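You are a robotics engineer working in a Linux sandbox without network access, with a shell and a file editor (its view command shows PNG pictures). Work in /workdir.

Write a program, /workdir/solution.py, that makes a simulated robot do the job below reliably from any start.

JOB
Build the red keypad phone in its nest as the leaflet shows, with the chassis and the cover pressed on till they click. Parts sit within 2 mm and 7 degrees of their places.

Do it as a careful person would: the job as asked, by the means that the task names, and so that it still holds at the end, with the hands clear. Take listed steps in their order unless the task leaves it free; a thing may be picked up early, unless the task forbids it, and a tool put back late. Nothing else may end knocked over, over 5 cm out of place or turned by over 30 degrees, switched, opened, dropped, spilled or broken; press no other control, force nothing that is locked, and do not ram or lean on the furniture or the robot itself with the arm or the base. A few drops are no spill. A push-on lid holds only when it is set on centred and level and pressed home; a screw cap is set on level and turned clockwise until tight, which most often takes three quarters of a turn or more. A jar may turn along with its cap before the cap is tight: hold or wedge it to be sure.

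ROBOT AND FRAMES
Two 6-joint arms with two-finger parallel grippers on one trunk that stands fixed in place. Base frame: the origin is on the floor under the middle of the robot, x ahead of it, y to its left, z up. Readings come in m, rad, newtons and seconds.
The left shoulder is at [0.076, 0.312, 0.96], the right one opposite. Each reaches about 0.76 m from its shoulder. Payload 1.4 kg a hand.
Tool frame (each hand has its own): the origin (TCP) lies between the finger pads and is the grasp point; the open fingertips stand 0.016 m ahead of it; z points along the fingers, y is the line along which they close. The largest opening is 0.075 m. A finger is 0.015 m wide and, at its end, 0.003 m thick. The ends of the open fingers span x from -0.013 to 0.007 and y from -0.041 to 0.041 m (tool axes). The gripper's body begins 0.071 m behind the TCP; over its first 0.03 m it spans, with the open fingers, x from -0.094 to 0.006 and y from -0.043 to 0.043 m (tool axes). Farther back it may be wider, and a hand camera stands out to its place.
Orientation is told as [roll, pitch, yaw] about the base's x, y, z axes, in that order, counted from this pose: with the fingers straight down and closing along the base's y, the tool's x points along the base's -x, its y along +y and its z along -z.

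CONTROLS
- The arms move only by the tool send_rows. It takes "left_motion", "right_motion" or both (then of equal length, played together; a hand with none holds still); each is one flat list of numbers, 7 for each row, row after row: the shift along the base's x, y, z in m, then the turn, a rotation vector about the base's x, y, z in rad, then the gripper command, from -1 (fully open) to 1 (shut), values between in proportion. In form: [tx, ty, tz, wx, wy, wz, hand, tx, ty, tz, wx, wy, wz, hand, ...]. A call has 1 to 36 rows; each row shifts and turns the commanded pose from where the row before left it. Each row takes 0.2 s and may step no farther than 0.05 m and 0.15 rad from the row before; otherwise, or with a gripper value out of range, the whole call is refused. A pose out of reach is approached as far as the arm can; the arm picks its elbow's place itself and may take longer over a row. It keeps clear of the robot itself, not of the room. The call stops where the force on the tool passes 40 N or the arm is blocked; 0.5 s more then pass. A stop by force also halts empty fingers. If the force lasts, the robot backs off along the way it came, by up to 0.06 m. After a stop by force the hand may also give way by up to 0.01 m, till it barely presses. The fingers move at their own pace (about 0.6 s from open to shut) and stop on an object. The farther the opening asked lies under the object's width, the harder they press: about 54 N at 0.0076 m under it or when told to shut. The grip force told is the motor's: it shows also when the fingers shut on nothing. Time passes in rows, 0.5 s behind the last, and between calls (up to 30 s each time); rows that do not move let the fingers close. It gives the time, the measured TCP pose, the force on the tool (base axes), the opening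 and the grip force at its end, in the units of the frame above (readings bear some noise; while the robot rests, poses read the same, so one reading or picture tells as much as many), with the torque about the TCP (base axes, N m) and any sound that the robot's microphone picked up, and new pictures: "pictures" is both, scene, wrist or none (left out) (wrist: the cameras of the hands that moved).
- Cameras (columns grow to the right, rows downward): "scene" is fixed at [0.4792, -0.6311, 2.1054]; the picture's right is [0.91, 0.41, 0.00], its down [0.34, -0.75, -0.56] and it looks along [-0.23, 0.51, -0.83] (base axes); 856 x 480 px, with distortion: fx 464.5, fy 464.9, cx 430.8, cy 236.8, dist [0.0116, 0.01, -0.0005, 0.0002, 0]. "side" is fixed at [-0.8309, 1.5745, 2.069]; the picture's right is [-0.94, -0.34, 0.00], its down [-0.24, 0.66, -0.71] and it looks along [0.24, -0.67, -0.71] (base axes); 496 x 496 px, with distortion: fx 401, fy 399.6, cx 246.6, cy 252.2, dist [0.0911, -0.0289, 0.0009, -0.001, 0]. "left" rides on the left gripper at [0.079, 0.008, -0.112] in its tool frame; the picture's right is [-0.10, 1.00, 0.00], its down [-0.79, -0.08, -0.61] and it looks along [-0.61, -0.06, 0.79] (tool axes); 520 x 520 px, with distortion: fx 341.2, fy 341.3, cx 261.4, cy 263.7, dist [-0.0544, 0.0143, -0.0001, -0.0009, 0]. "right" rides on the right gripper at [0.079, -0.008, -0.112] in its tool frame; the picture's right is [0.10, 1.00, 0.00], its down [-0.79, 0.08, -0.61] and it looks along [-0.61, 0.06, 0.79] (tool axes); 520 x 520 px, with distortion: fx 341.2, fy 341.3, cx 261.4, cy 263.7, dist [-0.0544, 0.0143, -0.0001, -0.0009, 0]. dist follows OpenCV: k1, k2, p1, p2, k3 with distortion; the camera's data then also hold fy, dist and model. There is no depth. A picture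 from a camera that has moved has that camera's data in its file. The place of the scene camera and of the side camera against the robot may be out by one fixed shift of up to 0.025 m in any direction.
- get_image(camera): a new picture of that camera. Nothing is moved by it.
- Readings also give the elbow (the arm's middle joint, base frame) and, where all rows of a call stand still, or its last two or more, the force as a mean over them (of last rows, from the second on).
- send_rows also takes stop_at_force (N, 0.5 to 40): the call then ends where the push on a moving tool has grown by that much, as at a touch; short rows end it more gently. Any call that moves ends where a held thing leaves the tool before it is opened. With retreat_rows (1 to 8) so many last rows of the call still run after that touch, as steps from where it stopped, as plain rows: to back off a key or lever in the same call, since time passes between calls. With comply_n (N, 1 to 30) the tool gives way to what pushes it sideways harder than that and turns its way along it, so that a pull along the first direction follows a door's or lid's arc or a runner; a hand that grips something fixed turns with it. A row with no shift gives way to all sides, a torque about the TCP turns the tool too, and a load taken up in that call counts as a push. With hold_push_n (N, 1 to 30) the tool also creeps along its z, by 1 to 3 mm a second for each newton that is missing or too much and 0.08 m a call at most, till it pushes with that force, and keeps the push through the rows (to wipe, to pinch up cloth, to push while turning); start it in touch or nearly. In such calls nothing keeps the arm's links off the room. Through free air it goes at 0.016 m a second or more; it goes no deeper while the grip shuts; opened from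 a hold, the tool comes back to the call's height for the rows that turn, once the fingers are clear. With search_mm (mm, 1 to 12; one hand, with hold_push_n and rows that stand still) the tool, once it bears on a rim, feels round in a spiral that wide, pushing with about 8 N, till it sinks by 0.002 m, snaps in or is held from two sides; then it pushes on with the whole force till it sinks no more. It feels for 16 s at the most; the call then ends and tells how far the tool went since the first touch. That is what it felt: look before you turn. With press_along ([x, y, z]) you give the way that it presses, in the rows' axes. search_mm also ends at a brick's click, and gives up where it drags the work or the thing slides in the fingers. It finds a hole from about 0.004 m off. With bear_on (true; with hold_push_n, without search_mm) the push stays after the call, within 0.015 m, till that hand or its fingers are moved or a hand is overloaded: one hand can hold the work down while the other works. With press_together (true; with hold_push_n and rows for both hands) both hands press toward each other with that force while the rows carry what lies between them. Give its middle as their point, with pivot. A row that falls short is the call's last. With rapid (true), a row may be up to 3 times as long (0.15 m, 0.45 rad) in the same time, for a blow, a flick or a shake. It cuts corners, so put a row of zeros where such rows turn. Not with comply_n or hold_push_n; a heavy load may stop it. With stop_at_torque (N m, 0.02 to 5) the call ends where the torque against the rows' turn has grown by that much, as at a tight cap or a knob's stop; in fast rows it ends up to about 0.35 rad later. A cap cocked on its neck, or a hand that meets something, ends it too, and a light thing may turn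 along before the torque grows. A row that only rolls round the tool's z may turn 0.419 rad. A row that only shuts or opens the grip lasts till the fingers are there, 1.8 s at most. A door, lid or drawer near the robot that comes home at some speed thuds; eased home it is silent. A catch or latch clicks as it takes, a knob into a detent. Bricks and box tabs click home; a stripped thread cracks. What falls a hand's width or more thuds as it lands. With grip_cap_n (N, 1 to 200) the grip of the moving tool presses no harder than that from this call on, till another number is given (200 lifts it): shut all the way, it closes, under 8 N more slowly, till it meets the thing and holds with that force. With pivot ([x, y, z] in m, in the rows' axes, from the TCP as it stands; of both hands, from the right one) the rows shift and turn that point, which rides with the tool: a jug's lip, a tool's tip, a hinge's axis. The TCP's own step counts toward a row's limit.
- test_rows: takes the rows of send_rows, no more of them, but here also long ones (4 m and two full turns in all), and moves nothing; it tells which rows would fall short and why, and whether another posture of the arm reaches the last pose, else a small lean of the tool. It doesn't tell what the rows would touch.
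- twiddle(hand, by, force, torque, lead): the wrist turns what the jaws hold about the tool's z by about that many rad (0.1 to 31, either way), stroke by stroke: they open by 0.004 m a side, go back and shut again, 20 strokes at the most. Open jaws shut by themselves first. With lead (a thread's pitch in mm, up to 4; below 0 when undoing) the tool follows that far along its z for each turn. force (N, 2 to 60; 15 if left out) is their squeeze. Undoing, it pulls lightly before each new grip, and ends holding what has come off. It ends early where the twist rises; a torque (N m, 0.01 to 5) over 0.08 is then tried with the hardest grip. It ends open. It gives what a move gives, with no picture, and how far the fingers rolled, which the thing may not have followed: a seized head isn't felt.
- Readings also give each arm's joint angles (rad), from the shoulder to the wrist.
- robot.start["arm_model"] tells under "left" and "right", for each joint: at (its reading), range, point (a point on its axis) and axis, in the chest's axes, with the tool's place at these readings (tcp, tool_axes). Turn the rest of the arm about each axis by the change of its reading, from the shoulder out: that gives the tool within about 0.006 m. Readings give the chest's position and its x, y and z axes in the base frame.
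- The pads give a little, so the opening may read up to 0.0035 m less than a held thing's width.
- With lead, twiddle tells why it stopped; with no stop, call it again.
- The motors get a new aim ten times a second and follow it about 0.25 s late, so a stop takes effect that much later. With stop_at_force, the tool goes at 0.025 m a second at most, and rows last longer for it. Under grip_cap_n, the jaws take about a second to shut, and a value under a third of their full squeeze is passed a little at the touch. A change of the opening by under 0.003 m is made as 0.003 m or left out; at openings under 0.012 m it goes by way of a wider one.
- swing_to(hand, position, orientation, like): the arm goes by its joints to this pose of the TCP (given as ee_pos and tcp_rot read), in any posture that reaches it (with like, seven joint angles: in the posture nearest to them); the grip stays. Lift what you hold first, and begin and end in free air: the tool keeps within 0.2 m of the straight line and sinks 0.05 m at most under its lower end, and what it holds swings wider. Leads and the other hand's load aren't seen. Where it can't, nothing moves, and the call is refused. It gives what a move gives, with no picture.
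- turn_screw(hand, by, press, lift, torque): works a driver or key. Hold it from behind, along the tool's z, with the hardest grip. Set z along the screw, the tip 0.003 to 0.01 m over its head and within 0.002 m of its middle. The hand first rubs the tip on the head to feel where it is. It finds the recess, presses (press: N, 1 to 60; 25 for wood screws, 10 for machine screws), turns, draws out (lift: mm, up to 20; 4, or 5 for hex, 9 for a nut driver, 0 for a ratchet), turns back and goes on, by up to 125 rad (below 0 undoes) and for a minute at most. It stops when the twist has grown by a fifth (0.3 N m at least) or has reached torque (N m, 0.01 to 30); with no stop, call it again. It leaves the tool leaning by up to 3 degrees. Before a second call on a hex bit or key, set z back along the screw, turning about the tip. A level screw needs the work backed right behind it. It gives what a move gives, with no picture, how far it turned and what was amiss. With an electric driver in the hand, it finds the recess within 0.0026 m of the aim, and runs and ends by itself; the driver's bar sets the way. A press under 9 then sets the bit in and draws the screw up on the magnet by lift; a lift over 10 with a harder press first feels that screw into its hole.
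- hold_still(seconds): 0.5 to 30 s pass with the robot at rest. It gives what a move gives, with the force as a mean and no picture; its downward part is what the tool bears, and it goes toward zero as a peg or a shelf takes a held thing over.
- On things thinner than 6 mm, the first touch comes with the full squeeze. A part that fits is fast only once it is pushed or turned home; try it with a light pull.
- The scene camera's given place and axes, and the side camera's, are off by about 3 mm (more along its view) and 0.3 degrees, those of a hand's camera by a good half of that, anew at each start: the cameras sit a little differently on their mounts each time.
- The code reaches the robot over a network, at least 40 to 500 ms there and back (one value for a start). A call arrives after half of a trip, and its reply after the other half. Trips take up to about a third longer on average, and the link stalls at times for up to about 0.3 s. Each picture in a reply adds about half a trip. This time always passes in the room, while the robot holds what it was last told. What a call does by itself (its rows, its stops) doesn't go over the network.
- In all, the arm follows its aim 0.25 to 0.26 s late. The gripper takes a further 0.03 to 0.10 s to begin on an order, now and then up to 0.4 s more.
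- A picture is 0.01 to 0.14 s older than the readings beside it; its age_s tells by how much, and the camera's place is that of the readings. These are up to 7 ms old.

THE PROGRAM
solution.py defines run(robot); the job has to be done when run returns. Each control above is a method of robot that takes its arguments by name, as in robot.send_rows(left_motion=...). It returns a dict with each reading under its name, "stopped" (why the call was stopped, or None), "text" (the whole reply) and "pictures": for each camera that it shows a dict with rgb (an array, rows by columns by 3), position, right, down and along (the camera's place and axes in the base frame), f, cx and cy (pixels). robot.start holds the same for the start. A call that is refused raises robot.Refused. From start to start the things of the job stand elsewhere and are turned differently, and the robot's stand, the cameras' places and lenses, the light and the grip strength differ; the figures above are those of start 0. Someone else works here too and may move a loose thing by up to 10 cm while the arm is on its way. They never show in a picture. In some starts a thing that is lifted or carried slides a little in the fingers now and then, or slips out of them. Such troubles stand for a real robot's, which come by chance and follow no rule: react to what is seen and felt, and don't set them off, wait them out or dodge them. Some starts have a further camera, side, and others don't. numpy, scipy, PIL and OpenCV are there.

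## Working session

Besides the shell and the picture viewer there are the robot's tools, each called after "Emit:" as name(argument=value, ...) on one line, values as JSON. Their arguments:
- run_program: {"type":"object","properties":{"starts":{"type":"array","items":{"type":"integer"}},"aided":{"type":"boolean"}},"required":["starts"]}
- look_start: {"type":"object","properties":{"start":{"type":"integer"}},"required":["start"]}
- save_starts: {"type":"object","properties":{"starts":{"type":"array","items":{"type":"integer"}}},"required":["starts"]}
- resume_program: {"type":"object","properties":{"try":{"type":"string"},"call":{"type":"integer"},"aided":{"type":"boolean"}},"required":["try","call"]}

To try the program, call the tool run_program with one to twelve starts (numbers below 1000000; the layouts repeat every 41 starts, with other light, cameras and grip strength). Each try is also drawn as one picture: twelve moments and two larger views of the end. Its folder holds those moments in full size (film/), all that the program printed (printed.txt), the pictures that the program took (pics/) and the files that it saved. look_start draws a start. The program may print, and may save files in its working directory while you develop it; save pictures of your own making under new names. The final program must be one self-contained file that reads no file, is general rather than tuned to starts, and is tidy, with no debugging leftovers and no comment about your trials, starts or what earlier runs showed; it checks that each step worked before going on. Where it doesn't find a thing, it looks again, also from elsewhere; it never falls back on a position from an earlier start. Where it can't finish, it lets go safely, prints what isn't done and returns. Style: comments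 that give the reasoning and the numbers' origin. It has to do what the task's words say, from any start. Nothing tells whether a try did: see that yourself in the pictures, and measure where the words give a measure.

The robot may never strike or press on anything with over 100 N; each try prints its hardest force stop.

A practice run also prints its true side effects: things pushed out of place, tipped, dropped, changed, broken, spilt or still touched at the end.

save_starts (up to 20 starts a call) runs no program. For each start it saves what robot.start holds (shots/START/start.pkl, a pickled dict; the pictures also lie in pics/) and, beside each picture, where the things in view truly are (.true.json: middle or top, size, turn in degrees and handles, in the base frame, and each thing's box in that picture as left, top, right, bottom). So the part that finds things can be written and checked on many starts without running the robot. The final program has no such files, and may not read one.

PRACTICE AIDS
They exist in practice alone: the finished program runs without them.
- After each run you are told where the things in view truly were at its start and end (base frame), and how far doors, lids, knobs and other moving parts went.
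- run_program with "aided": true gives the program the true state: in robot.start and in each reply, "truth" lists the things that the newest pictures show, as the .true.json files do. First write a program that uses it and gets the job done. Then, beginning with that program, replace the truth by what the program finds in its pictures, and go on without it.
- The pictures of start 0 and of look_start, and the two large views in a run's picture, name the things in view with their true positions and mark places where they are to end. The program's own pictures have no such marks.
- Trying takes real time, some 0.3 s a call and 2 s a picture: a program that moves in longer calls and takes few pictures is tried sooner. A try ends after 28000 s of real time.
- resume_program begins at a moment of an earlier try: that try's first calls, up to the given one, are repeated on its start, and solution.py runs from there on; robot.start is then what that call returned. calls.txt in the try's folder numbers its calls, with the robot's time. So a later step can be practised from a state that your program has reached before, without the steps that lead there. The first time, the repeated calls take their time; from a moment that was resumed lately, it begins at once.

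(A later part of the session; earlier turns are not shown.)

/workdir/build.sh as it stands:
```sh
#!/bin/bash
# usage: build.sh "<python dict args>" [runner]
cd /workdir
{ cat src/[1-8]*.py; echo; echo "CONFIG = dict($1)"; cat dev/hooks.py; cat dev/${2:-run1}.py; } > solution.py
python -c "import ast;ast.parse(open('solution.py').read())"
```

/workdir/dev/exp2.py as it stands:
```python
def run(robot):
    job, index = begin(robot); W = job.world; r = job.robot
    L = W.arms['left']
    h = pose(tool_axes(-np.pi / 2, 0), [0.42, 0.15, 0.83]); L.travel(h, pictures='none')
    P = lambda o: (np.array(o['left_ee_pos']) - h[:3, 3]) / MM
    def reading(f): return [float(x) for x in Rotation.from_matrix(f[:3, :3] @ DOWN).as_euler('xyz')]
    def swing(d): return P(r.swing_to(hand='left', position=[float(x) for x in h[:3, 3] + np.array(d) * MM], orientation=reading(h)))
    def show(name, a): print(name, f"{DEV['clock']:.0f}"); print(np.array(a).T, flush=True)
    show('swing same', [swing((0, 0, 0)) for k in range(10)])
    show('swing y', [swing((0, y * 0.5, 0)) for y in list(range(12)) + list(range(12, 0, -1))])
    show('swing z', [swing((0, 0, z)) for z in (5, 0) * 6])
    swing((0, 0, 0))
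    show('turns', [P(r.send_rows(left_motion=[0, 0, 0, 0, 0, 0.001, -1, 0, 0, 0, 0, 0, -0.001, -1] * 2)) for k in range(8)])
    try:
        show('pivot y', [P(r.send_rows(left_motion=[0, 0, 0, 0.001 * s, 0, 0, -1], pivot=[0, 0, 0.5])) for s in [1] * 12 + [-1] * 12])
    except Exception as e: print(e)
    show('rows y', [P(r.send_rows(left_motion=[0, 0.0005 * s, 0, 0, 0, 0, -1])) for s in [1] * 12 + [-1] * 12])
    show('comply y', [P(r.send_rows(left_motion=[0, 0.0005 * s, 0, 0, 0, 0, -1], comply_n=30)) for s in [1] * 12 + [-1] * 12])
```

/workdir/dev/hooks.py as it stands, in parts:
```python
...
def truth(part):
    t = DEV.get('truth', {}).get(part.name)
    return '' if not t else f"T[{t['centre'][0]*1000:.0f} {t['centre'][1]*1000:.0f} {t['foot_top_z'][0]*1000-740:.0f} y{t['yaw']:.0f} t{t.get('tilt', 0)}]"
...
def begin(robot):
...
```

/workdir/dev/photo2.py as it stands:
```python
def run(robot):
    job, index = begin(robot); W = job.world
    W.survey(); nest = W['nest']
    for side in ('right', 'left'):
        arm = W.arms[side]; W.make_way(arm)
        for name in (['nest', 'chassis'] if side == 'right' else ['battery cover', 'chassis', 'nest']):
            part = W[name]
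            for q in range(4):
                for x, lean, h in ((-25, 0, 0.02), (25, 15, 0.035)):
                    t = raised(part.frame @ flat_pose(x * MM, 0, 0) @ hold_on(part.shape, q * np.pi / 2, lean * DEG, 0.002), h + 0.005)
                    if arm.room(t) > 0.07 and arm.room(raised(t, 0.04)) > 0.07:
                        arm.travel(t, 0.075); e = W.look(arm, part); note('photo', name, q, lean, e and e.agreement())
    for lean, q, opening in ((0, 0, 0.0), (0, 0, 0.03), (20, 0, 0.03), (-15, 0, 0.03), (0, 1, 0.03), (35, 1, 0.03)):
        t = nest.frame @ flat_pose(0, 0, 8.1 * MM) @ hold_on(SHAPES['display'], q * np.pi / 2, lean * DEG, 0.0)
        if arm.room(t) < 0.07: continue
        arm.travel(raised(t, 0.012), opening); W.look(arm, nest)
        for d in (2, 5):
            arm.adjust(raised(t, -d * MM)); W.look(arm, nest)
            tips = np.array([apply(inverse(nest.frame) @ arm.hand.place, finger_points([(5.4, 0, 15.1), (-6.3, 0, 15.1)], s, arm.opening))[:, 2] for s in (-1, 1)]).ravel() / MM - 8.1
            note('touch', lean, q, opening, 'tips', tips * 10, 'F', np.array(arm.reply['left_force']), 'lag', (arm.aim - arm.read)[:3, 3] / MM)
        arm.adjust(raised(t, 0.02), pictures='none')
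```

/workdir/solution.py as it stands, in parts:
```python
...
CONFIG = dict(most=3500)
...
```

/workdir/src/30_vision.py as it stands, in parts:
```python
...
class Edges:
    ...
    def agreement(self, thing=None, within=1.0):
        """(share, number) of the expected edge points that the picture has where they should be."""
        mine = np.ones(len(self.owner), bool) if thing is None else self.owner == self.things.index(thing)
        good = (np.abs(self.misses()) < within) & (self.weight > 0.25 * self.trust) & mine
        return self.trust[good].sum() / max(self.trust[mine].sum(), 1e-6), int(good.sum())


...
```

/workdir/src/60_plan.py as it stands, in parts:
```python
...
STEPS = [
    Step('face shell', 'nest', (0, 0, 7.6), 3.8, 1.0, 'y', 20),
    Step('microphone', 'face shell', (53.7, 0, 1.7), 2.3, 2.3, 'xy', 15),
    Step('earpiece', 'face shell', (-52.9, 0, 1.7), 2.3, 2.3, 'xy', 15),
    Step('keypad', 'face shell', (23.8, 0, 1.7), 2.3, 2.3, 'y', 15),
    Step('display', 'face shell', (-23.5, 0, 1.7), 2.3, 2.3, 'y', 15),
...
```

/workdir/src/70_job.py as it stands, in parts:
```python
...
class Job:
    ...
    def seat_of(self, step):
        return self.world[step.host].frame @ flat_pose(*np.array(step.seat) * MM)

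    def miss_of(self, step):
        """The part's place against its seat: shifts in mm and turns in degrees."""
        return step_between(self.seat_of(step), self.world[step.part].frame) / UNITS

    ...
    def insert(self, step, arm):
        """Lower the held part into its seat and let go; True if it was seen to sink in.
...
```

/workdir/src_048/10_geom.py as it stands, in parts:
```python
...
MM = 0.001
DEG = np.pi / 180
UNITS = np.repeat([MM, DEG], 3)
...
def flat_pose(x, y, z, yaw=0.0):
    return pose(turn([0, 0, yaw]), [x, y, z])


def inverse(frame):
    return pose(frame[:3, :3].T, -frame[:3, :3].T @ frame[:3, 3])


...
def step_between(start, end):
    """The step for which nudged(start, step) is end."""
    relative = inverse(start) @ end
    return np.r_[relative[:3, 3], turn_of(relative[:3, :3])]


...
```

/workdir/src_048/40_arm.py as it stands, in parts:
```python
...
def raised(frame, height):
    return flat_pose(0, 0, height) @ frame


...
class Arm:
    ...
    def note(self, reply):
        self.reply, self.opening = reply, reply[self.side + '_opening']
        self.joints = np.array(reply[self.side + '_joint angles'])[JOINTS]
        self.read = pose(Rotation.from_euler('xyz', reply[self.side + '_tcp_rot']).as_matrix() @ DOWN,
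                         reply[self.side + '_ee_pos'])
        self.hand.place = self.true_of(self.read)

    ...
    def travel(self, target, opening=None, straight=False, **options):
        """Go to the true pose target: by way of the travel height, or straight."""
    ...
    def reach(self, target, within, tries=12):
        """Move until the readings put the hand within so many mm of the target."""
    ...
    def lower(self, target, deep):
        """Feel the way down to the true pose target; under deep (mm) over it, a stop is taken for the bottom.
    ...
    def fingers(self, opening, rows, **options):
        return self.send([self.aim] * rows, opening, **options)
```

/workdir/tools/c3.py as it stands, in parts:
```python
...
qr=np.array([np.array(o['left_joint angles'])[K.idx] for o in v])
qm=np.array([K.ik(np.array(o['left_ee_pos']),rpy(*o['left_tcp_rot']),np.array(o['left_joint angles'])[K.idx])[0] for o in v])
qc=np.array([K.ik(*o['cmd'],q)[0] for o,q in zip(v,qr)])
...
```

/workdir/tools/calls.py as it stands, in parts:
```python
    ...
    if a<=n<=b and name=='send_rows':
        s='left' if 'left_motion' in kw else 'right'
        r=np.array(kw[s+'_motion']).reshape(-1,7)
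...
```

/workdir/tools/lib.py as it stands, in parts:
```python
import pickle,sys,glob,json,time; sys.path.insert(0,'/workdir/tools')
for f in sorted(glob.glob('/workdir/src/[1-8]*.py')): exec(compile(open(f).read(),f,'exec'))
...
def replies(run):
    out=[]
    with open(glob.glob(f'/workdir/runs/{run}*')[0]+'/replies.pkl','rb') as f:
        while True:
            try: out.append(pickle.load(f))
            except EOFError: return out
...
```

```bash
cd /workdir && cat > dev/stir.py <<'E'
def run(robot):
    job, index = begin(robot)
    world, step = job.world, STEPS[index]
    arm = next(a for a in world.arms.values() if a.load); part, nest = arm.load, world['nest']
    rng = np.random.default_rng(CONFIG.get('seed', 0))
    def goal(height, dx=0, dy=0): return raised(job.seat_of(step) @ flat_pose(dx * MM, dy * MM, 0), height * MM) @ inverse(part.place)
    def look(word):
        edges = world.look(arm, nest, part)
        note(word, job.miss_of(step), 'slid', step_between(part.expected, part.place) / UNITS, edges.agreement(part), truth(part), arm.sounds)
        return job.miss_of(step)
    try:
        arm.fingers(None, 1)
        look('start')
        for trial in range(CONFIG.get('trials', 4)):
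            if trial:
                arm.travel(goal(9), straight=True); look('over')
                d = rng.normal(0, 1.0, 2)
                arm.reach(goal(6, *d), (0.7, 0.7, 1.2), 20); look('hover')
                arm.lower(goal(0, *d), 1.2); look('down ')
            r = robot_call = arm.robot.send_rows(**{arm.side + '_motion': [0, 0, 0, 0, 0, 0, arm.grip] * 3}, hold_push_n=CONFIG['push'], search_mm=CONFIG['search'], pictures='wrist')
            arm.note(r); arm.aim, arm.strain, arm.adrift = arm.read, np.zeros(6), True
            note('force', np.array(r[arm.side + '_force']))
            look('searched')
        print('done')
    except Exception: print(''.join(traceback.format_exc().splitlines(True)[-5:]))
E
./build.sh "most=3500, resume=('048_start133',6), look=88, push=10, search=4, trials=5" stir
```

```text
(no output)
```

Emit:
resume_program(try="048_start133", call=378, aided=true)

```text
start 133: the program ran to its end; ended at 979 s after 102 calls; force stops 0; side effects: kp frame is still touched; picture: runs/049_start133/film.png
truly, at the start (base frame, m): face shell middle [0.35, 0.287, 0.755], turned -102.0 degrees; earpiece middle [0.584, 0.282, 0.752], turned -102.0 degrees; display middle [0.519, 0.295, 0.752], turned -102.0 degrees; keypad middle [0.502, 0.213, 0.752], turned -102.0 degrees; microphone middle [0.567, 0.199, 0.752], turned -102.0 degrees; main board middle [0.434, 0.269, 0.751], turned -102.0 degrees; camera middle [0.603, -0.104, 0.753], turned -92.0 degrees; torch lamp middle [0.601, -0.148, 0.753], turned -92.0 degrees; loudspeaker middle [0.53, -0.225, 0.753], turned -92.0 degrees; vibration motor middle [0.599, -0.192, 0.753], turned -92.0 degrees; small battery middle [0.534, -0.111, 0.753], turned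 -92.0 degrees; aerial middle [0.532, -0.173, 0.753], turned -92.0 degrees; test card middle [0.598, -0.236, 0.75], turned -92.0 degrees; chassis middle [0.35, 0.034, 0.746], turned 40.0 degrees; battery cover middle [0.375, -0.254, 0.747], turned -41.0 degrees; thumb nut middle [0.369, 0.494, 0.747], turned -90.0 degrees
truly, at the end (base frame, m): face shell middle [0.484, 0.061, 0.753], turned -90.0 degrees; display middle [0.485, 0.084, 0.752], turned -91.0 degrees; keypad middle [0.485, 0.037, 0.752], turned -90.0 degrees; main board middle [0.484, 0.061, 0.757], turned -89.0 degrees; camera middle [0.603, -0.104, 0.753], turned -92.0 degrees; torch lamp middle [0.601, -0.148, 0.753], turned -92.0 degrees; loudspeaker middle [0.53, -0.225, 0.753], turned -92.0 degrees; vibration motor middle [0.599, -0.192, 0.753], turned -92.0 degrees; small battery middle [0.534, -0.111, 0.753], turned -92.0 degrees; aerial middle [0.532, -0.173, 0.753], turned -92.0 degrees; test card middle [0.598, -0.236, 0.75], turned -92.0 degrees; chassis middle [0.485, 0.061, 0.759], turned -89.0 degrees; battery cover middle [0.375, -0.254, 0.747], turned -41.0 degrees; blue parts mat middle [0.456, 0.265, 0.745], turned -102.0 degrees; blue parts mat middle [0.48, -0.165, 0.745], turned -92.0 degrees; keypad phone leaflet middle [0.795, 0.097, 0.873], turned -85.0 degrees
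done
```

```bash
cd /workdir; cut -c1-380 runs/049_start133/log.txt
```

```text
[379|89|660] start [-0.7  0.8  1.7  0.2 -0.2  0.0] slid [ 0.0 -0.0  0.0  0.3 -0.2  0.1] (0.83 314) T[485 61 15 y-90 t0] set()
[380|89|690]    reply: the left tool went since the first touch: [0.0001, -0.0005, -0.0021]
[380|89|690] force [-0.6 -2.9 10.6]
[380|90|690] searched [ 0.4  0.8 -0.7 -0.2  0.4  0.3] slid [ 0.0 -0.1  0.1  0.1  2.0 -0.0] (0.79 296) T[485 60 12 y-90 t1] set()
[381|91|699] over [ 0.2  0.7 -0.5  0.1  0.2  0.1] slid [ 0.1 -0.1  0.1  0.1  2.2 -0.1] (0.8 300) T[485 60 13 y-90 t1] set()
[402|92|731] hover [ 0.1  0.5 -0.5 -0.4  0.2 -0.1] slid [ 0.1 -0.1  0.1  0.0  2.4 -0.0] (0.78 290) T[485 61 12 y-90 t1] set()
[404|93|736] down  [-0.1  0.5 -0.7 -0.3  0.1 -0.0] slid [ 0.1 -0.1  0.1  0.1  2.4 -0.0] (0.78 289) T[485 61 12 y-90 t1] set()
[405|93|758]    reply: the left tool went since the first touch: [0.0001, -0.0001, -0.0007]
[405|93|758] force [-2.8 -0.7  8.0]
[405|94|758] searched [ 0.9  0.7 -1.4 -0.6 -0.0  0.2] slid [ 0.5 -0.1  0.1 -0.2  3.2 -0.5] (0.68 246) T[485 60 12 y-89 t1] set()
[406|95|768] over [ 0.8  0.8 -1.1  0.3 -0.0  0.3] slid [ 0.5 -0.1  0.1 -0.2  3.3 -0.5] (0.69 250) T[485 61 13 y-89 t1] set()
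[427|96|798] hover [ 0.5  0.4 -1.0  0.2  0.0  0.5] slid [ 0.5 -0.1  0.2 -0.0  3.2 -0.0] (0.73 267) T[485 61 13 y-90 t1] set()
[429|97|810] down  [ 0.6  0.4 -1.2 -0.0 -0.1 -0.1] slid [ 0.5 -0.1  0.1 -0.3  3.1 -0.5] (0.69 251) T[485 61 13 y-90 t1] set()
[430|97|838]    reply: the left tool went since the first touch: [0.0002, 0.0, -0.0006]
[430|97|838] force [ 2.1 -2.5 10.3]
[430|98|838] searched [ 1.1  0.7 -1.7  0.3  0.3 -0.1] slid [ 0.7 -0.1  0.1 -0.4  4.4 -0.6] (0.65 230) T[485 61 12 y-90 t2] set()
[431|99|847] over [ 1.1  0.7 -1.5  0.3 -0.0  0.0] slid [ 0.7 -0.2  0.1 -0.4  4.2 -0.5] (0.65 229) T[485 61 12 y-90 t1] set()
[452|100|876] hover [ 0.7  0.3 -1.5 -0.0 -0.1 -0.1] slid [ 0.8 -0.1  0.1 -0.3  4.3 -0.5] (0.64 226) T[485 61 13 y-90 t1] set()
[454|101|884] down  [ 0.7  0.4 -1.6 -0.2 -0.1 -0.2] slid [ 0.8 -0.2  0.1 -0.5  4.3 -0.6] (0.66 229) T[485 61 13 y-90 t1] set()
[455|101|905]    reply: the left tool went since the first touch: [0.0001, 0.0001, -0.0006]
[455|101|905] force [-1.9 -0.3 10.0]
[455|102|905] searched [ 1.2  0.6 -2.1 -0.0 -0.2  0.2] slid [ 1.0 -0.2  0.1 -0.5  5.2 -0.7] (0.61 208) T[485 61 12 y-89 t1] set()
[456|103|912] over [ 1.2  0.6 -2.0  1.0 -0.3  1.3] slid [ 1.0 -0.1  0.1  0.5  5.2  0.4] (0.64 226) T[485 61 12 y-89 t1] set()
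[477|104|946] hover [ 1.1  0.4 -1.8 -0.0 -0.4 -0.0] slid [ 1.0 -0.1  0.2  0.5  4.7  0.3] (0.6 215) T[485 61 12 y-91 t2] set()
[479|105|954] down  [ 1.2  0.4 -1.9  0.0 -0.4 -0.0] slid [ 1.1 -0.1  0.2  0.6  4.6  0.3] (0.63 221) T[485 61 12 y-90 t2] set()
[480|105|979]    reply: the left tool went since the first touch: [0.0003, 0.0, -0.0007]
[480|105|979] force [ 2.9 -4.0  9.6]
[480|106|979] searched [ 1.8  0.6 -2.5 -1.1 -0.6  0.1] slid [ 1.4 -0.2  0.2 -0.1  4.9 -0.8] (0.62 182) T[485 61 12 y-89 t2] set()
```

```bash
cd /workdir && ls -la --time-style=full-iso runs/049_start133 runs/049_start133/looks | head -50; for d in runs/048_*; do echo $d $(stat -c %y $d/start.pkl | cut -c12-19) $(stat -c %y $d/log.txt | cut -c12-19) $(tail -1 $d/log.txt | cut -c1-22); done
```

```text
runs/049_start133:
total 5496
drwxr-xr-x   5 agent agent    4096 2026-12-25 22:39:23.103453950 +0000 .
drwxr-xr-x 119 agent agent    4096 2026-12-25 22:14:29.043453950 +0000 ..
-rw-r--r--   1 agent agent   10425 1970-01-01 00:00:00.000000000 +0000 calls.txt
drwxr-xr-x   2 agent agent    4096 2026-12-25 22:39:22.983453950 +0000 film
-rw-r--r--   1 agent agent 1450223 1970-01-01 00:00:00.000000000 +0000 film.png
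-rw-r--r--   1 agent agent    2919 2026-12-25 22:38:22.419453950 +0000 log.txt
drwxr-xr-x   2 agent agent    4096 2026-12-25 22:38:22.411453950 +0000 looks
drwxr-xr-x   2 agent agent    4096 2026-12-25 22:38:18.612811474 +0000 pics
-rw-r--r--   1 agent agent       5 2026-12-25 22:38:22.419453950 +0000 printed.txt
-rw-r--r--   1 agent agent  410627 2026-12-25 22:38:18.635453950 +0000 replies.pkl
-rw-r--r--   1 agent agent  109584 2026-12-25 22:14:29.051347476 +0000 solution.py
-rw-r--r--   1 agent agent 3600538 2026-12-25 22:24:34.525116945 +0000 start.pkl

runs/049_start133/looks:
total 6800
drwxr-xr-x 2 agent agent   4096 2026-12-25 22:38:22.411453950 +0000 .
drwxr-xr-x 5 agent agent   4096 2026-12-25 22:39:23.103453950 +0000 ..
-rw-r--r-- 1 agent agent 386761 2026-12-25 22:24:50.715403163 +0000 089.pkl
-rw-r--r-- 1 agent agent 383537 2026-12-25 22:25:51.444436337 +0000 090.pkl
-rw-r--r-- 1 agent agent 386953 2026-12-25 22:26:14.512937934 +0000 091.pkl
-rw-r--r-- 1 agent agent 385645 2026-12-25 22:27:37.487453950 +0000 092.pkl
-rw-r--r-- 1 agent agent 385142 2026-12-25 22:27:54.936249314 +0000 093.pkl
-rw-r--r-- 1 agent agent 383401 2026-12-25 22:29:05.615453950 +0000 094.pkl
-rw-r--r-- 1 agent agent 384869 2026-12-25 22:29:35.212237326 +0000 095.pkl
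-rw-r--r-- 1 agent agent 384198 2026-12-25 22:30:45.783453950 +0000 096.pkl
-rw-r--r-- 1 agent agent 384987 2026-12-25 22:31:21.163453950 +0000 097.pkl
-rw-r--r-- 1 agent agent 384329 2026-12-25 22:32:20.527453950 +0000 098.pkl
-rw-r--r-- 1 agent agent 387236 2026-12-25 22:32:38.600473915 +0000 099.pkl
-rw-r--r-- 1 agent agent 387302 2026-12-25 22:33:41.959453950 +0000 100.pkl
-rw-r--r-- 1 agent agent 382986 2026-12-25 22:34:01.115804550 +0000 101.pkl
-rw-r--r-- 1 agent agent 383505 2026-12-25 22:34:54.147811327 +0000 102.pkl
-rw-r--r-- 1 agent agent 381332 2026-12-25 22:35:15.462193838 +0000 103.pkl
-rw-r--r-- 1 agent agent 385336 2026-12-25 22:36:48.329837124 +0000 104.pkl
-rw-r--r-- 1 agent agent 381782 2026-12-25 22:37:15.933581334 +0000 105.pkl
-rw-r--r-- 1 agent agent 380198 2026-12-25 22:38:22.417851148 +0000 106.pkl
runs/048_start129 20:26:38 21:26:35 [1499|230|2000] rep
runs/048_start132 20:26:02 21:13:29 [927|193|1698] === ste
runs/048_start133 20:26:41 21:28:51 [1168|240|2194] === st
runs/048_start134 20:27:14 21:26:02 [1234|222|1867] === st
runs/048_start135 20:27:07 20:47:30 [431|85|757] pick [-4
runs/048_start137 20:27:15 20:59:51 [666|153|1142] === ste
runs/048_start138 20:26:01 21:01:01 [651|160|1332] === ste
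runs/048_start140 20:27:12 20:43:06 [236|86|529] rest [
runs/048_start141 20:26:01 21:15:05 [896|199|1607] === ste
runs/048_start142 20:26:40 21:12:27 [951|189|1650] === ste
runs/048_start144 20:26:41 21:12:07 [873|195|1636] === ste
runs/048_start145 20:26:01 21:01:42 [2031|100|920] weak
```

```bash
cd /workdir && cat > /tmp/a.py <<'E'
import sys; sys.path.insert(0,'/workdir/tools')
from lib import *
np.set_printoptions(precision=1, suppress=True, linewidth=200)
for n,name,kw,o in replies('049_start133')[:30]:
    m=np.array(kw['left_motion']).reshape(-1,7)
    print(n,len(m),m[:,:3].sum(0)*1e3,np.array(o['left_ee_pos'])*1e3,np.array(o['left_tcp_rot'])/DEG,o['left_force'],o['clock'])
print(replies('049_start133')[1][3]['text'])
E
python /tmp/a.py
```

```text
379 1 [0. 0. 0.] [485.1  54.6 778.1] [  2.4  -3.6 -91.3] [0.8, -0.6, 2.4] 659.9
380 3 [0. 0. 0.] [486.7  57.3 773.8] [  2.3  -5.1 -90.8] [-0.6, -2.9, 10.6] 690.3
381 2 [-0.8  0.6  9.7] [486.9  57.5 774.8] [  2.6  -5.4 -91. ] [3.7, -5.3, 6.5] 699.2
382 2 [ 0.6 -0.7  7.8] [486.5  58.  774.5] [  2.5  -5.6 -91.2] [-7.3, 3.3, 3.6] 708.4
383 2 [-0.3 -0.9  4.4] [486.7  57.8 775.2] [  2.6  -5.6 -91.2] [-1.4, -2.2, 2.3] 709.5
384 2 [-0.7 -0.2 -0.5] [486.6  57.8 775.2] [  2.6  -5.6 -91.2] [-1.3, -1.0, 2.0] 710.6
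385 2 [-0.6 -0.1  0. ] [486.5  57.9 774.9] [  2.5  -5.6 -91.1] [-4.5, 0.9, 3.1] 711.8
386 2 [-0.4 -0.1  0. ] [486.4  58.  774.6] [  2.4  -5.7 -91.1] [-6.6, 1.2, 4.6] 713.1
387 2 [-0.4 -0.3  0.1] [486.5  57.8 775. ] [  2.2  -5.6 -91.1] [-3.1, 0.3, 3.4] 714.2
388 2 [-1.8  0.7 -1.4] [486.4  57.8 774.9] [  2.5  -5.7 -91.1] [1.1, -1.9, 3.1] 715.4
389 2 [ 1.1 -0.8  2.5] [486.4  57.8 775.2] [  2.7  -5.5 -91.1] [-2.4, 0.7, 3.6] 716.5
390 2 [-0.5 -0.3 -1.4] [486.   57.8 775.2] [  2.4  -5.5 -91.1] [-2.9, 0.6, 1.2] 717.7
391 2 [0.1 0.1 0.2] [486.   57.8 775.1] [  2.4  -5.5 -91. ] [-3.7, -0.2, 2.4] 718.8
392 2 [0.2 0.  0. ] [486.   57.6 775.3] [  2.4  -5.5 -91. ] [-3.4, -0.1, 3.3] 719.9
393 2 [ 0.2  0.4 -0.1] [486.2  57.8 775.4] [  2.6  -5.7 -91.1] [2.2, -2.7, 3.0] 721.1
394 2 [-0.1  0.2  0. ] [486.   57.9 775.2] [  2.6  -5.6 -91.1] [-0.6, -0.4, 3.4] 722.2
395 2 [ 0.  -0.2  0. ] [486.   57.8 775.2] [  2.3  -5.5 -91. ] [-4.3, 0.7, 1.9] 723.4
396 2 [0.1 0.  0.2] [486.1  57.6 775.6] [  2.3  -5.5 -91. ] [3.9, -3.8, 2.1] 724.5
397 2 [-0.2  0.3 -0.3] [486.1  57.8 775.2] [  2.3  -5.5 -91. ] [-2.5, -0.3, 3.4] 725.6
398 2 [ 0.  -0.1  0.2] [486.2  57.8 775.2] [  2.3  -5.5 -91. ] [-0.5, -0.9, 2.7] 726.8
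399 2 [-0.2  0.  -0.2] [485.9  57.7 775.2] [  3.   -5.6 -91. ] [-0.6, -0.9, 3.8] 727.9
400 3 [-0.7  1.5 -4.8] [486.   57.7 774.9] [  2.3  -5.4 -90.9] [-1.4, -0.3, 3.8] 729.2
401 2 [ 1.5 -0.9 10. ] [486.2  57.8 775.7] [  2.1  -5.6 -91.1] [-1.9, -0.8, 1.4] 730.4
402 1 [0. 0. 0.] [486.2  57.9 775.3] [  2.1  -5.6 -91.1] [-1.0, -1.4, 1.5] 731.3
403 1 [ -0.3   0.  -11.1] [486.3  57.6 774.6] [  2.2  -5.6 -91. ] [1.5, -3.0, 7.3] 735.0
404 1 [0. 0. 0.] [486.2  57.6 774.7] [  2.2  -5.6 -91. ] [2.5, -2.8, 5.9] 736.0
405 3 [0. 0. 0.] [486.3  57.6 773. ] [  2.1  -6.6 -90.4] [-2.8, -0.7, 8.0] 757.5
406 2 [-0.8  0.9 10.4] [486.3  57.9 773.8] [  3.1  -6.6 -90.4] [0.6, -3.0, 8.1] 767.6
407 3 [ 0.9 -1.4  8.9] [486.3  57.9 774.5] [  3.   -6.6 -90.4] [-1.2, -1.4, 3.1] 775.3
408 2 [-0.6  0.2  3.2] [486.2  58.1 774.7] [  2.9  -6.5 -90.9] [-2.3, -1.0, 2.6] 776.5
clock: 690.3
left_ee_pos: [0.4867, 0.0573, 0.7738]
left_tcp_rot: [0.04, -0.089, -1.585]
left_force: [-0.6, -2.9, 10.6]
left_mean force: [-2.29, 0.48, 9.41]
left_torque: [-0.05, 0.2, 0.05]
left_opening: 0.0533
left_grip_force: 23.0
left_joint angles: [0.574, 1.07, 0.0, 1.023, 0.969, 1.518, -1.005]
left_elbow: [0.2711, 0.1629, 1.087]
right_ee_pos: [0.2684, -0.4, 0.9487]
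right_tcp_rot: [-0.009, 0.005, -0.053]
right_force: [0.2, 0.2, -0.8]
right_mean force: [-0.02, 0.05, 0.03]
right_torque: [-0.03, 0.01, -0.03]
right_opening: 0.075
right_grip_force: 0.0
right_joint angles: [-0.379, 0.012, 0.0, 1.939, 1.194, 1.581, -0.326]
right_elbow: [0.081, -0.308, 1.2241]
left joints allow a turn about the tool's z of: [0.873, -3.142]
the left tool went since the first touch: [0.0001, -0.0005, -0.0021]
chest position: [-0.0001, -0.0001, 0.96]
chest axes: [[1.0, 0.0, 0.0002], [0.0, 1.0, 0.0], [-0.0002, 0.0, 1.0]]
```

```bash
cd /workdir && for f in runs/04[0-9]_*/log.txt; do if grep -q '=== step 14' $f; then echo "== $f $(awk '/=== step 6/,/=== step 7/' $f | grep '] rest' | tail -1 | cut -c1-70)"; awk '/=== step 14/,/=== step 15/' $f | grep -E '\] (down|rest|pressed|TROUBLE|ramp)' | sed -E 's/slid \[[^]]*\]//; s/lift ([0-9.-]+) \[[^]]*\]/lift \1/' | head -12 | cut -c1-150; fi; done
```

```text
== runs/040_start102/log.txt [378|103|813] rest  [-1.3 -0.0  1.4 -0.8 -0.3 -0.6] lift 1.69 [6.1 4.9
[864|203|1800] down  [-0.1  2.2  1.6  0.2  0.1  0.1]  (0.81 83) T[386 -88 21 y-90 t1]
[873|206|1823] rest  [ 1.3 -0.2  0.4 -0.9  0.6 -0.2] lift 1.03 0.85 T[384 -90 20 y-91 t0]
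[889|208|1859] pressed [ 0.9  0.1 -0.9 -0.0  0.0 -0.1] T[384 -90 19 y-90 t0]
== runs/040_start112/log.txt [323|89|522] rest  [-0.3 -0.1  0.5 -0.4 -0.1  0.0] lift 0.55 [7.5 5.8 
[906|222|1527] down  [-0.5  0.5  1.3  0.3  0.0 -0.5]  (0.98 93) T[434 60 22 y-90 t0]
[911|224|1540] rest  [-1.2 -0.1 -1.3  0.1 -0.0 -0.2] lift -1.30 0.83 T[434 60 20 y-90 t0]
[924|226|1583] pressed [-1.1  0.1 -1.2  0.0  0.0  0.0] T[434 61 19 y-90 t0]
== runs/040_start117/log.txt [553|127|1009] rest  [ 0.3 -1.0  1.0 -1.3 -0.2  0.2] lift 1.49 [6.8 6.
[901|214|1750] down  [ 3.7  1.5  4.6  0.7 -1.0 -0.2]  (0.5 59) T[385 7 21 y-91 t2]
[913|216|1770] down  [ 2.0  1.4  3.8  1.9 -1.9 -0.7]  (0.47 54) T[385 9 21 y-91 t2]
[940|221|1818] down  [ 0.8  1.2  3.2  0.4 -0.0 -0.3]  (0.56 57) T[385 10 19 y-90 t3]
[973|225|1867] down  [ 0.7  1.2  2.9  0.6 -0.2 -0.2]  (0.49 51) T[385 10 19 y-90 t2]
[990|229|1899] down  [ 0.4  1.2  2.6  1.4 -0.2 -0.2]  (0.49 49) T[385 10 19 y-90 t2]
[1017|233|1943] down  [ 0.2 -0.1  2.7  0.2 -0.1 -0.1]  (0.49 51) T[384 10 19 y-90 t2]
[1022|235|1957] rest  [ 0.0  0.0  0.1 -1.2  0.1 -0.2] lift 0.57 0.84 T[384 10 20 y-90 t0]
[1032|237|1989] pressed [-0.0  0.4 -1.1 -0.0 -0.0 -0.1] T[384 10 19 y-90 t0]
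== runs/040_start121/log.txt [347|87|684] rest  [-0.2  1.1 -0.7 -0.2  0.1 -0.4] lift -0.68 [8.1 6.2
[1031|232|2170] down  [ 0.6 -0.3 -1.0  0.1  0.1 -0.1]  (0.89 74) T[484 59 20 y-91 t1]
[1036|234|2185] rest  [ 0.3 -0.2  0.3 -0.4 -0.6 -0.1] lift 0.69 0.81 T[483 60 20 y-88 t1]
[1055|236|2233] pressed [ 0.4 -0.0 -1.2 -0.0 -0.0  0.6] T[484 60 19 y-89 t0]
== runs/040_start83/log.txt [261|80|515] rest  [-0.9  0.5  0.6 -0.7 -0.2  0.2] lift 0.76 [7.6 5.9 
[827|212|1651] down  [ 1.9  1.1  5.2  0.6 -0.3 -0.1]  (0.85 93) T[435 109 26 y-90 t1]
[834|216|1673] down  [ 0.6  1.5  0.7  0.5 -0.1 -0.2]  (0.88 95) T[436 110 21 y-90 t1]
[844|219|1696] rest  [ 0.2  0.2 -0.1  0.1  0.2 -0.1] lift -0.15 0.84 T[435 111 20 y-90 t0]
[855|221|1727] pressed [ 0.1  0.4 -0.7 -0.0 -0.0 -0.0] T[435 111 20 y-90 t0]
== runs/040_start84/log.txt [253|75|529] rest  [ 0.0 -0.3  0.8 -0.9  0.2  0.3] lift 1.12 [5.5 3.5 
[594|161|1215] down  [ 0.8  0.5  1.2  0.1 -0.4  0.2]  (0.8 91) T[385 9 22 y-90 t0]
[599|163|1229] rest  [ 0.3 -0.2 -0.5  0.1  0.1  0.2] lift -0.55 0.83 T[384 10 20 y-90 t0]
[608|165|1258] pressed [ 0.2  0.2 -1.0  0.0 -0.0  0.1] T[384 10 19 y-90 t0]
== runs/040_start90/log.txt [469|120|827] rest  [-0.4  0.3  0.5 -0.6  0.1  0.2] lift 0.59 [6.4 3.9
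[875|219|1645] down  [ 1.7  1.0  1.7 -0.1  0.2 -0.1]  (0.9 74) T[385 -92 23 y-90 t1]
[884|222|1666] rest  [ 0.7 -0.1  0.4  0.4  0.1  0.1] lift 0.40 0.80 T[384 -90 20 y-90 t0]
[893|224|1691] pressed [ 0.9  0.2 -1.1  0.0  0.0  0.1] T[384 -90 19 y-90 t0]
== runs/048_start129/log.txt [655|134|1053] rest  [ 0.4 -0.7  0.9 -0.3  0.6  0.5] lift 1.24 [6.6 6.
[1136|214|1772] TROUBLE the fingers get no hold on the battery cover T[210 -66 0 y-81 t0]
[1481|227|1957] down  [ 0.2  0.3  0.0 -0.2 -0.1  0.2]  (0.87 82) T[385 -91 21 y-90 t0]
[1486|229|1970] rest  [ 0.7  0.1 -1.2  0.9 -0.1  0.4] lift -0.93 0.80 T[384 -91 20 y-89 t0]
[1498|230|1996] pressed {'snap'} T[384 -91 20 y-89 t0]
== runs/048_start132/log.txt [471|98|816] rest  [ 0.8 -0.3  0.5 -0.5  0.8  0.0] lift 1.15 [8.1 6.2 
[891|186|1585] down  [ 0.7  0.2 -0.5 -0.2 -0.0 -0.1]  (0.85 104) T[434 -40 21 y-90 t0]
[896|188|1608] rest  [-3.8  0.3 -1.2  0.2  0.4 -0.0] lift -1.12 0.84 T[434 -40 20 y-90 t0]
[901|190|1639] ramp [-1  0] left [-1.1  0.0  0.4] T[434 -40 20 y-90 t0]
[912|192|1662] rest  [-0.1  0.4 -1.2 -0.3 -0.2 -0.1] lift -1.16 0.87 T[434 -40 20 y-90 t0]
[927|193|1698] pressed {'snap'} T[434 -40 20 y-90 t0]
== runs/048_start133/log.txt [512|101|808] rest  [-0.6 -0.5  0.8 -0.6 -1.0  0.4] lift 1.75 [7.0 6.7
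[1153|237|2150] down  [-0.1 -1.0 -0.1  0.2 -0.0  0.1]  (0.88 103) T[483 60 21 y-90 t0]
[1158|239|2168] rest  [-0.1 -0.6 -0.6  0.0  0.1 -0.1] lift -0.55 0.87 T[483 60 20 y-90 t0]
[1168|240|2194] pressed {'snap'} T[483 60 20 y-90 t0]
== runs/048_start134/log.txt [754|125|1067] rest  [ 0.7 -0.9  0.4 -1.1 -0.2 -0.0] lift 0.79 [6.9 6.
[1218|219|1829] down  [ 0.6  0.4 -0.8 -0.2  0.0  0.0]  (0.84 70) T[385 10 21 y-90 t0]
[1223|221|1842] rest  [ 1.1 -0.0 -0.7  0.8 -0.3 -0.1] lift -0.51 0.79 T[385 10 20 y-90 t0]
[1234|222|1867] pressed {'snap'} T[385 10 20 y-90 t0]
== runs/048_start137/log.txt [247|70|456] rest  [-0.2 -0.2  0.6 -0.8  0.4  0.4] lift 0.91 [8.2 6.5 
[621|141|1041] TROUBLE the battery cover is not where it was T[298 -210 3 y-81 t0]
[649|150|1098] down  [-0.3 -0.2 -0.5  0.2  0.0  0.1]  (0.78 75) T[384 10 20 y-90 t0]
[654|152|1112] rest  [-0.2 -0.4 -0.6 -0.6  0.3  0.2] lift -0.44 0.79 T[384 10 20 y-90 t0]
[666|153|1142] pressed {'snap'} T[384 10 20 y-90 t0]
== runs/048_start138/log.txt [240|70|517] rest  [ 0.1  0.3  0.4 -0.3 -0.1  0.0] lift 0.35 [7.8 6.0 
[634|157|1282] down  [-0.4 -0.7 -0.3 -0.2 -0.1  0.1]  (0.94 92) T[383 10 20 y-90 t1]
[639|159|1297] rest  [-0.1 -0.7 -1.0  0.3  0.1  0.0] lift -1.02 0.79 T[383 10 20 y-90 t0]
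[651|160|1332] pressed {'snap'} T[383 10 20 y-90 t0]
== runs/048_start141/log.txt [292|77|517] rest  [ 0.6 -0.6  0.5 -0.6  0.6  0.3] lift 1.00 [7.9 6.2 
[720|161|1167] down  [-0.1  1.2  0.8  0.3 -0.2  0.1]  (0.94 98) T[386 11 22 y-90 t0]
[725|163|1186] rest  [ 0.2  1.4  0.3 -1.6  0.1  0.1] lift 0.89 0.83 T[386 11 21 y-90 t1]
[778|166|1280] pressed set() T[388 11 19 y-91 t3]
[819|176|1370] rest  [-0.1 -0.2 -0.2  0.4  0.6  0.5] lift -0.13 0.75 T[384 28 19 y-90 t0]
[822|178|1390] rest  [ 0.4 -0.4  0.1  0.4  0.3  0.3] lift 0.14 0.83 T[399 61 19 y-90 t0]
[825|180|1410] rest  [ 0.2 -0.3  0.1 -0.3 -0.3 -0.0] lift 0.14 0.85 T[376 61 19 y-90 t0]
[829|182|1436] rest  [ 0.6 -0.3 -0.0 -0.1 -3.2  0.2] lift 0.15 0.78 T[384 -43 19 y-90 t0]
[833|184|1458] rest  [-0.4 -0.3 -0.0  0.3  0.5  0.4] lift -0.00 0.92 T[384 44 19 y-90 t0]
[836|186|1477] rest  [-0.4 -0.3 -0.1  0.2  1.2 -0.5] lift 0.00 0.91 T[384 13 22 y-90 t0]
[840|188|1504] rest  [-0.5  0.2 -0.0  0.0  0.4 -0.5] lift 0.02 0.81 T[385 -17 19 y-90 t0]
[881|196|1571] down  [ 0.2 -0.2  0.2 -0.1 -0.2  0.0]  (0.84 73) T[384 11 20 y-90 t2]
[886|198|1583] rest  [ 0.1 -0.2 -0.9  0.3  0.1  0.4] lift -0.94 0.78 T[384 11 20 y-89 t0]
== runs/048_start142/log.txt [379|90|698] rest  [-0.3 -0.2  1.3 -1.3 -0.3  0.1] lift 1.86 [7.1 6.6 
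[933|186|1598] down  [-0.5 -0.1  0.2 -0.1  0.0  0.1]  (0.91 85) T[434 -41 22 y-90 t0]
[938|188|1612] rest  [ 0.6  0.4 -0.6 -0.1  0.4 -0.0] lift -0.53 0.80 T[434 -41 20 y-90 t0]
[951|189|1650] pressed {'snap'} T[434 -41 20 y-90 t0]
== runs/048_start144/log.txt [311|77|558] rest  [-0.2  0.3 -0.2  0.4 -0.5 -0.1] lift 0.14 [6.5 4.8 
[832|189|1532] down  [-2.0 -1.6  0.6 -0.9  0.2  0.1]  (0.94 92) T[432 62 22 y-90 t1]
[844|191|1559] down  [ 1.6 -1.0  0.4 -0.3 -0.2 -0.1]  (0.82 81) T[433 58 21 y-90 t1]
[849|193|1578] rest  [ 1.5 -0.7 -0.7  0.4  0.7  0.0] lift -0.13 0.80 T[433 58 20 y-90 t1]
[873|195|1636] pressed {'snap'} T[434 58 20 y-90 t1]
```

```bash
cd /workdir && tail -22 runs/048_start135/log.txt | grep -v push | cut -c1-230; cat runs/048_start135/printed.txt; echo; awk '/=== step 1 /,0' runs/048_start140/log.txt | grep -v 'make out' | cut -c1-230 | head -60; cat runs/048_start140/printed.txt
```

```text
[406|83|712] touch [-0.6  1.4 -2.4]
[420|84|738] touch [ 0.6  0.5 -3.8]
[428|84|752]    reply: stopped in row 3 (left hand): the arm was blocked (hand on something outside); the commanded pose is now the measured one
[430|84|755] pressed set() T[384 -39 12 y-90 t2]
[431|85|757]    weak look nest (0.41 232)
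[431|85|757] pick  [-4.1 -0.1 10.3] (0.29 112) 0.94
    look()
    ~~~~^^
  File "solution.py", line 1489, in look
    raise Lost(part)
<run_path>.Lost: the chassis is not where it was


[63|17|140] === step 1 microphone
[64|17|140] grip left 90 15 direct
[65|18|154] pick  [-1.0 -2.5 30.8] (1 77) 0.94
[66|19|157] pick  [2.0 1.7 1.3] (1 82) 0.93
[75|20|167] pick  [-0.7  1.1  0.8] (0.28 26) 0.70
[75|20|167] TROUBLE the microphone is not where it was T[557 222 10 y-79 t0]
[78|22|172]    weak look microphone None
[81|22|182] grip left 180 0 staged
[82|23|189] pick  [-0.6 -1.1 30.0] (1 87) 0.91
[83|24|193] pick  [ 0.3 -0.3  5.3] (1 92) 0.90
[95|25|211] pick  [0.6 0.4 0.7] (0.93 86) 0.89
[96|26|215] held  [-0.9  0.6 -3.6  0.4 -0.1 -1.4] slant 0 (0.53 3) opening -12.90 0.00 T[557 224 9 y-79 t10]
[97|27|217] pick  [ 5.5 -3.0  4.0] (0.37 25) 0.89
[105|28|227] pick  [-0.4 -0.2  0.4] (0.51 42) 0.87
[106|29|230] held  [ 0.5 -0.8 -1.3 -0.0 -0.0 -0.2] slant 0 (0.94 13) opening -12.70 0.10 T[555 229 3 y-80 t90]
[107|30|232] pick  [-0.4 -1.3  2.2] (0.5 39) 0.87
[116|31|244] pick  [ 1.0  0.1 -0.4] (0.28 31) 0.84
[116|31|244] TROUBLE the microphone is not where it was T[555 229 3 y-80 t90]
[119|33|252]    weak look microphone None
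[121|35|254]    weak look microphone None
[123|37|258]    weak look microphone None
[125|39|262]    weak look microphone None
[127|41|268]    weak look microphone None
[129|43|275]    weak look microphone None
[131|45|282]    weak look microphone None
[134|45|295] grip left 180 -5 staged
[135|46|302] pick  [-2.2 -1.8 29.5] (0.5 45) 0.85
[136|47|305] pick  [1.6 2.1 4.4] (0.41 40) 0.86
[144|48|314] pick  [ 1.0 -0.6 -1.1] (0.43 43) 0.88
[145|49|318] held  [-2.0  0.8  0.7 -2.4 -0.4  1.2] slant 0 (0.19 16) opening -0.70 15.40 T[556 230 3 y-93 t89]
[147|50|326] stage [-3.6  0.7  0.2  0.1  0.2 -0.2] T[357 5 23 y148 t88]
[151|51|332] staged [-0.2 -0.6  0.0  0.0  0.0 -1.3] (0.35 38) T[360 7 0 y-151 t90]
[153|51|341] grip right 180 0 direct
[154|52|346] pick  [-6.6 -8.1 25.2] (0.33 36) 0.60
[155|53|350] pick  [2.3 0.2 3.3] (0.36 39) 0.66
[168|54|367] pick  [ 0.1  0.2 -0.4] (0.32 36) 0.67
[169|55|370] held  [-0.0 -0.4  0.4 -0.0  0.1 -0.2] slant 0 (0.22 20) opening -0.70 15.10 T[360 8 0 y-133 t90]
[170|56|375] over  [-7.4  1.6 23.8  0.3  1.4  0.6] slid [ 1.5  0.0 -0.0 -0.1  1.1 -0.1] (0.37 28) T[435 -37 33 y-149 t90]
[180|57|386] hover [1.7 2.1 4.3 0.1 1.1 0.0] slid [ 1.9 -0.0 -0.0 -0.0  2.3 -0.0] (0.22 13) T[435 -45 14 y102 t91]
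[187|58|394] hover [-1.5 -0.3  5.2  0.1  1.4  0.0] slid [ 1.5 -0.0 -0.0  0.1  3.6  0.1] (0.46 26) T[433 -42 15 y92 t92]
[190|59|397] hover [ 0.2  0.8  5.2  0.3 -0.1  0.0] slid [ 1.4 -0.0 -0.0  0.1  3.0  0.2] (0.38 22) T[434 -44 15 y92 t93]
[195|60|402] down  [ 1.1  0.3  0.8 -0.1 -1.1 -0.1] slid [ 1.9 -0.0 -0.0  0.0  2.2  0.0] (0.32 24) T[434 -45 10 y88 t93]
[200|62|411] rest  [-0.9 -0.1  0.0  0.1 -1.3 -0.5] lift 0.09 [2.7 1.9 2.2 1.8 1.8] 0.90 T[434 -44 9 y-90 t90]
[200|62|411] TROUBLE the microphone is not where it was T[434 -44 9 y-90 t90]
[203|64|419]    weak look microphone None
[206|66|429] rest  [  0.7   1.2   0.9  -0.2 -16.8  -1.6] lift 2.23 [1.6 3.0 1.7 1.7 2.1] 0.91 T[434 -44 9 y-90 t90]
[206|66|429] TROUBLE the microphone is not where it was T[434 -44 9 y-90 t90]
[209|68|438]    weak look microphone None
[212|70|450] rest  [-1.1 -0.5  1.1  0.3 14.9  2.0] lift 2.23 [2.4 1.9 2.4 1.8 1.9] 0.89 T[434 -44 9 y-90 t90]
[212|70|450] TROUBLE the microphone is not where it was T[434 -44 9 y-90 t90]
[215|72|458]    weak look microphone None
[218|74|469] rest  [  0.2  -0.9   0.9  -0.2 -14.2   0.5] lift 2.02 [2.0 2.6 2.6 2.1 2.2] 0.89 T[434 -44 9 y-90 t90]
[218|74|469] TROUBLE the microphone is not where it was T[434 -44 9 y-90 t90]
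[221|76|478]    weak look microphone None
[224|78|490] rest  [-0.6 -0.6  0.9  0.7 15.3  1.8] lift 2.16 [2.5 2.1 2.8 1.3 1.7] 0.86 T[434 -44 9 y-90 t90]
[224|78|490] TROUBLE the microphone is not where it was T[434 -44 9 y-90 t90]
[227|80|499]    weak look microphone None
[230|82|510] rest  [  0.5   1.1   1.0  -0.3 -15.7  -2.5] lift 2.21 [2.3 2.8 2.0 2.3 1.9] 0.90 T[434 -44 9 y-90 t90]
[230|82|510] TROUBLE the microphone is not where it was T[434 -44 9 y-90 t90]
[233|84|518]    weak look microphone None
    self.seat(step)
    ~~~~~~~~~^^^^^^
  File "solution.py", line 1858, in seat
    raise Trouble(f'the {step.part} does not go into its seat')
<run_path>.Trouble: the microphone does not go into its seat
```

```bash
cd /workdir && awk '/=== step 6 /,0' runs/048_start145/log.txt | grep -v 'make out' | cut -c1-200 | uniq -f1 | head -70; cat runs/048_start145/printed.txt
```

```text
[306|72|490] === step 6 chassis
[728|72|504] swing left [168.5 -80.3 762.6] [223.0 -84.0 762.6] [ 0.0 30.0  0.0] [ 221.1 -120.7] 43.96 T[189 -112 0 y90 t0]
[740|73|561]   at  [-2.2 -2.0  5.4] [ 2.1  0.0 -3.7]
[741|73|562]   at  [ 0.4 -2.0  4.6] [  5.1   4.4 -10.7]
[742|73|563]   at  [-2.2  1.7  5.1] [ 3.2  2.7 -5.1]
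[743|73|564]   at  [1.8 1.4 4.6] [ 4.4  0.9 -7.4]
[744|73|565]   at  [1.4 1.6 4.5] [ 6.6  0.0 -8.1]
[745|73|566]   at  [1.8 1.8 4.9] [ 8.6 -1.8 -7.7]
[746|73|568]   at  [-1.8 -0.6  4.9] [ 6.4 -1.1 -7.9]
[747|73|568]   at  [-0.9 -0.7  4.9] [ 5.6 -0.3 -8.0]
[748|73|570]   at  [0.7 0.1 4.6] [ 6.6 -0.2 -7.7]
[749|73|571]   at  [0.3 0.5 4.8] [ 7.0 -0.6 -7.8]
[750|73|572]   at  [-0.1  1.0  4.8] [ 7.0 -1.5 -7.9]
[753|75|578]    weak look chassis None
[753|75|578] swung [ 207.9 -104.5  739.7] 74.61 T[208 -113 0 y76 t0]
[894|75|588] swing left [182.6 -48.7 760.6] [251.1 -70.0 760.5] [0.0 0.0 0.0] [ 223.6 -116.7] 29.61 T[208 -113 0 y76 t0]
[895|76|611]    weak look chassis None
[895|76|611] TROUBLE the chassis is not where it was T[208 -113 0 y76 t0]
[898|78|616]    weak look chassis None
[1037|78|626] swing left [182.6 -48.4 760.8] [251.1 -69.7 760.7] [0.0 0.0 0.0] [ 223.6 -116.4] 29.62 T[208 -113 0 y76 t0]
[1038|79|647]    weak look chassis None
[1038|79|647] TROUBLE the chassis is not where it was T[208 -113 0 y76 t0]
[1041|81|652]    weak look chassis None
[1180|81|661] swing left [182.6 -48.5 760.8] [251.1 -69.8 760.7] [0.0 0.0 0.0] [ 223.6 -116.5] 29.65 T[208 -113 0 y76 t0]
[1181|82|681]    weak look chassis None
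[1181|82|681] TROUBLE the chassis is not where it was T[208 -113 0 y76 t0]
[1184|84|687]    weak look chassis None
[1323|84|697] swing left [182.6 -48.5 761.0] [251.1 -69.7 760.9] [0.0 0.0 0.0] [ 223.7 -116.4] 29.75 T[208 -113 0 y76 t0]
[1324|85|718]    weak look chassis None
[1324|85|718] TROUBLE the chassis is not where it was T[208 -113 0 y76 t0]
[1327|87|724]    weak look chassis None
[1464|87|735] swing left [182.9 -48.3 760.1] [251.3 -69.8 760.1] [0.0 0.0 0.0] [ 223.7 -116.5] 29.44 T[208 -113 0 y76 t0]
[1465|88|756]    weak look chassis None
[1465|88|756] TROUBLE the chassis is not where it was T[208 -113 0 y76 t0]
[1468|90|761]    weak look chassis None
[1605|90|772] swing left [182.9 -48.4 760.0] [251.3 -69.9 760.0] [0.0 0.0 0.0] [ 223.7 -116.6] 29.43 T[208 -113 0 y76 t0]
[1606|91|792]    weak look chassis None
[1606|91|792] TROUBLE the chassis is not where it was T[208 -113 0 y76 t0]
[1609|93|797]    weak look chassis None
[1746|93|807] swing left [182.9 -48.1 760.4] [251.3 -69.7 760.4] [0.0 0.0 0.0] [ 223.6 -116.3] 29.43 T[208 -113 0 y76 t0]
[1747|94|831]    weak look chassis None
[1747|94|831] TROUBLE the chassis is not where it was T[208 -113 0 y76 t0]
[1750|96|837]    weak look chassis None
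[1889|96|851] swing left [182.6 -48.5 760.8] [251.1 -69.7 760.7] [0.0 0.0 0.0] [ 223.7 -116.5] 29.75 T[208 -113 0 y76 t0]
[1890|97|876]    weak look chassis None
[1890|97|876] TROUBLE the chassis is not where it was T[208 -113 0 y76 t0]
[1893|99|881]    weak look chassis None
[2030|99|896] swing left [182.8 -48.0 760.7] [251.3 -69.5 760.6] [0.0 0.0 0.0] [ 223.7 -116.2] 29.48 T[208 -113 0 y76 t0]
[2031|100|920]    weak look chassis None
    self.seat(step)
    ~~~~~~~~~^^^^^^
  File "solution.py", line 1858, in seat
    raise Trouble(f'the {step.part} does not go into its seat')
<run_path>.Trouble: the chassis does not go into its seat
```

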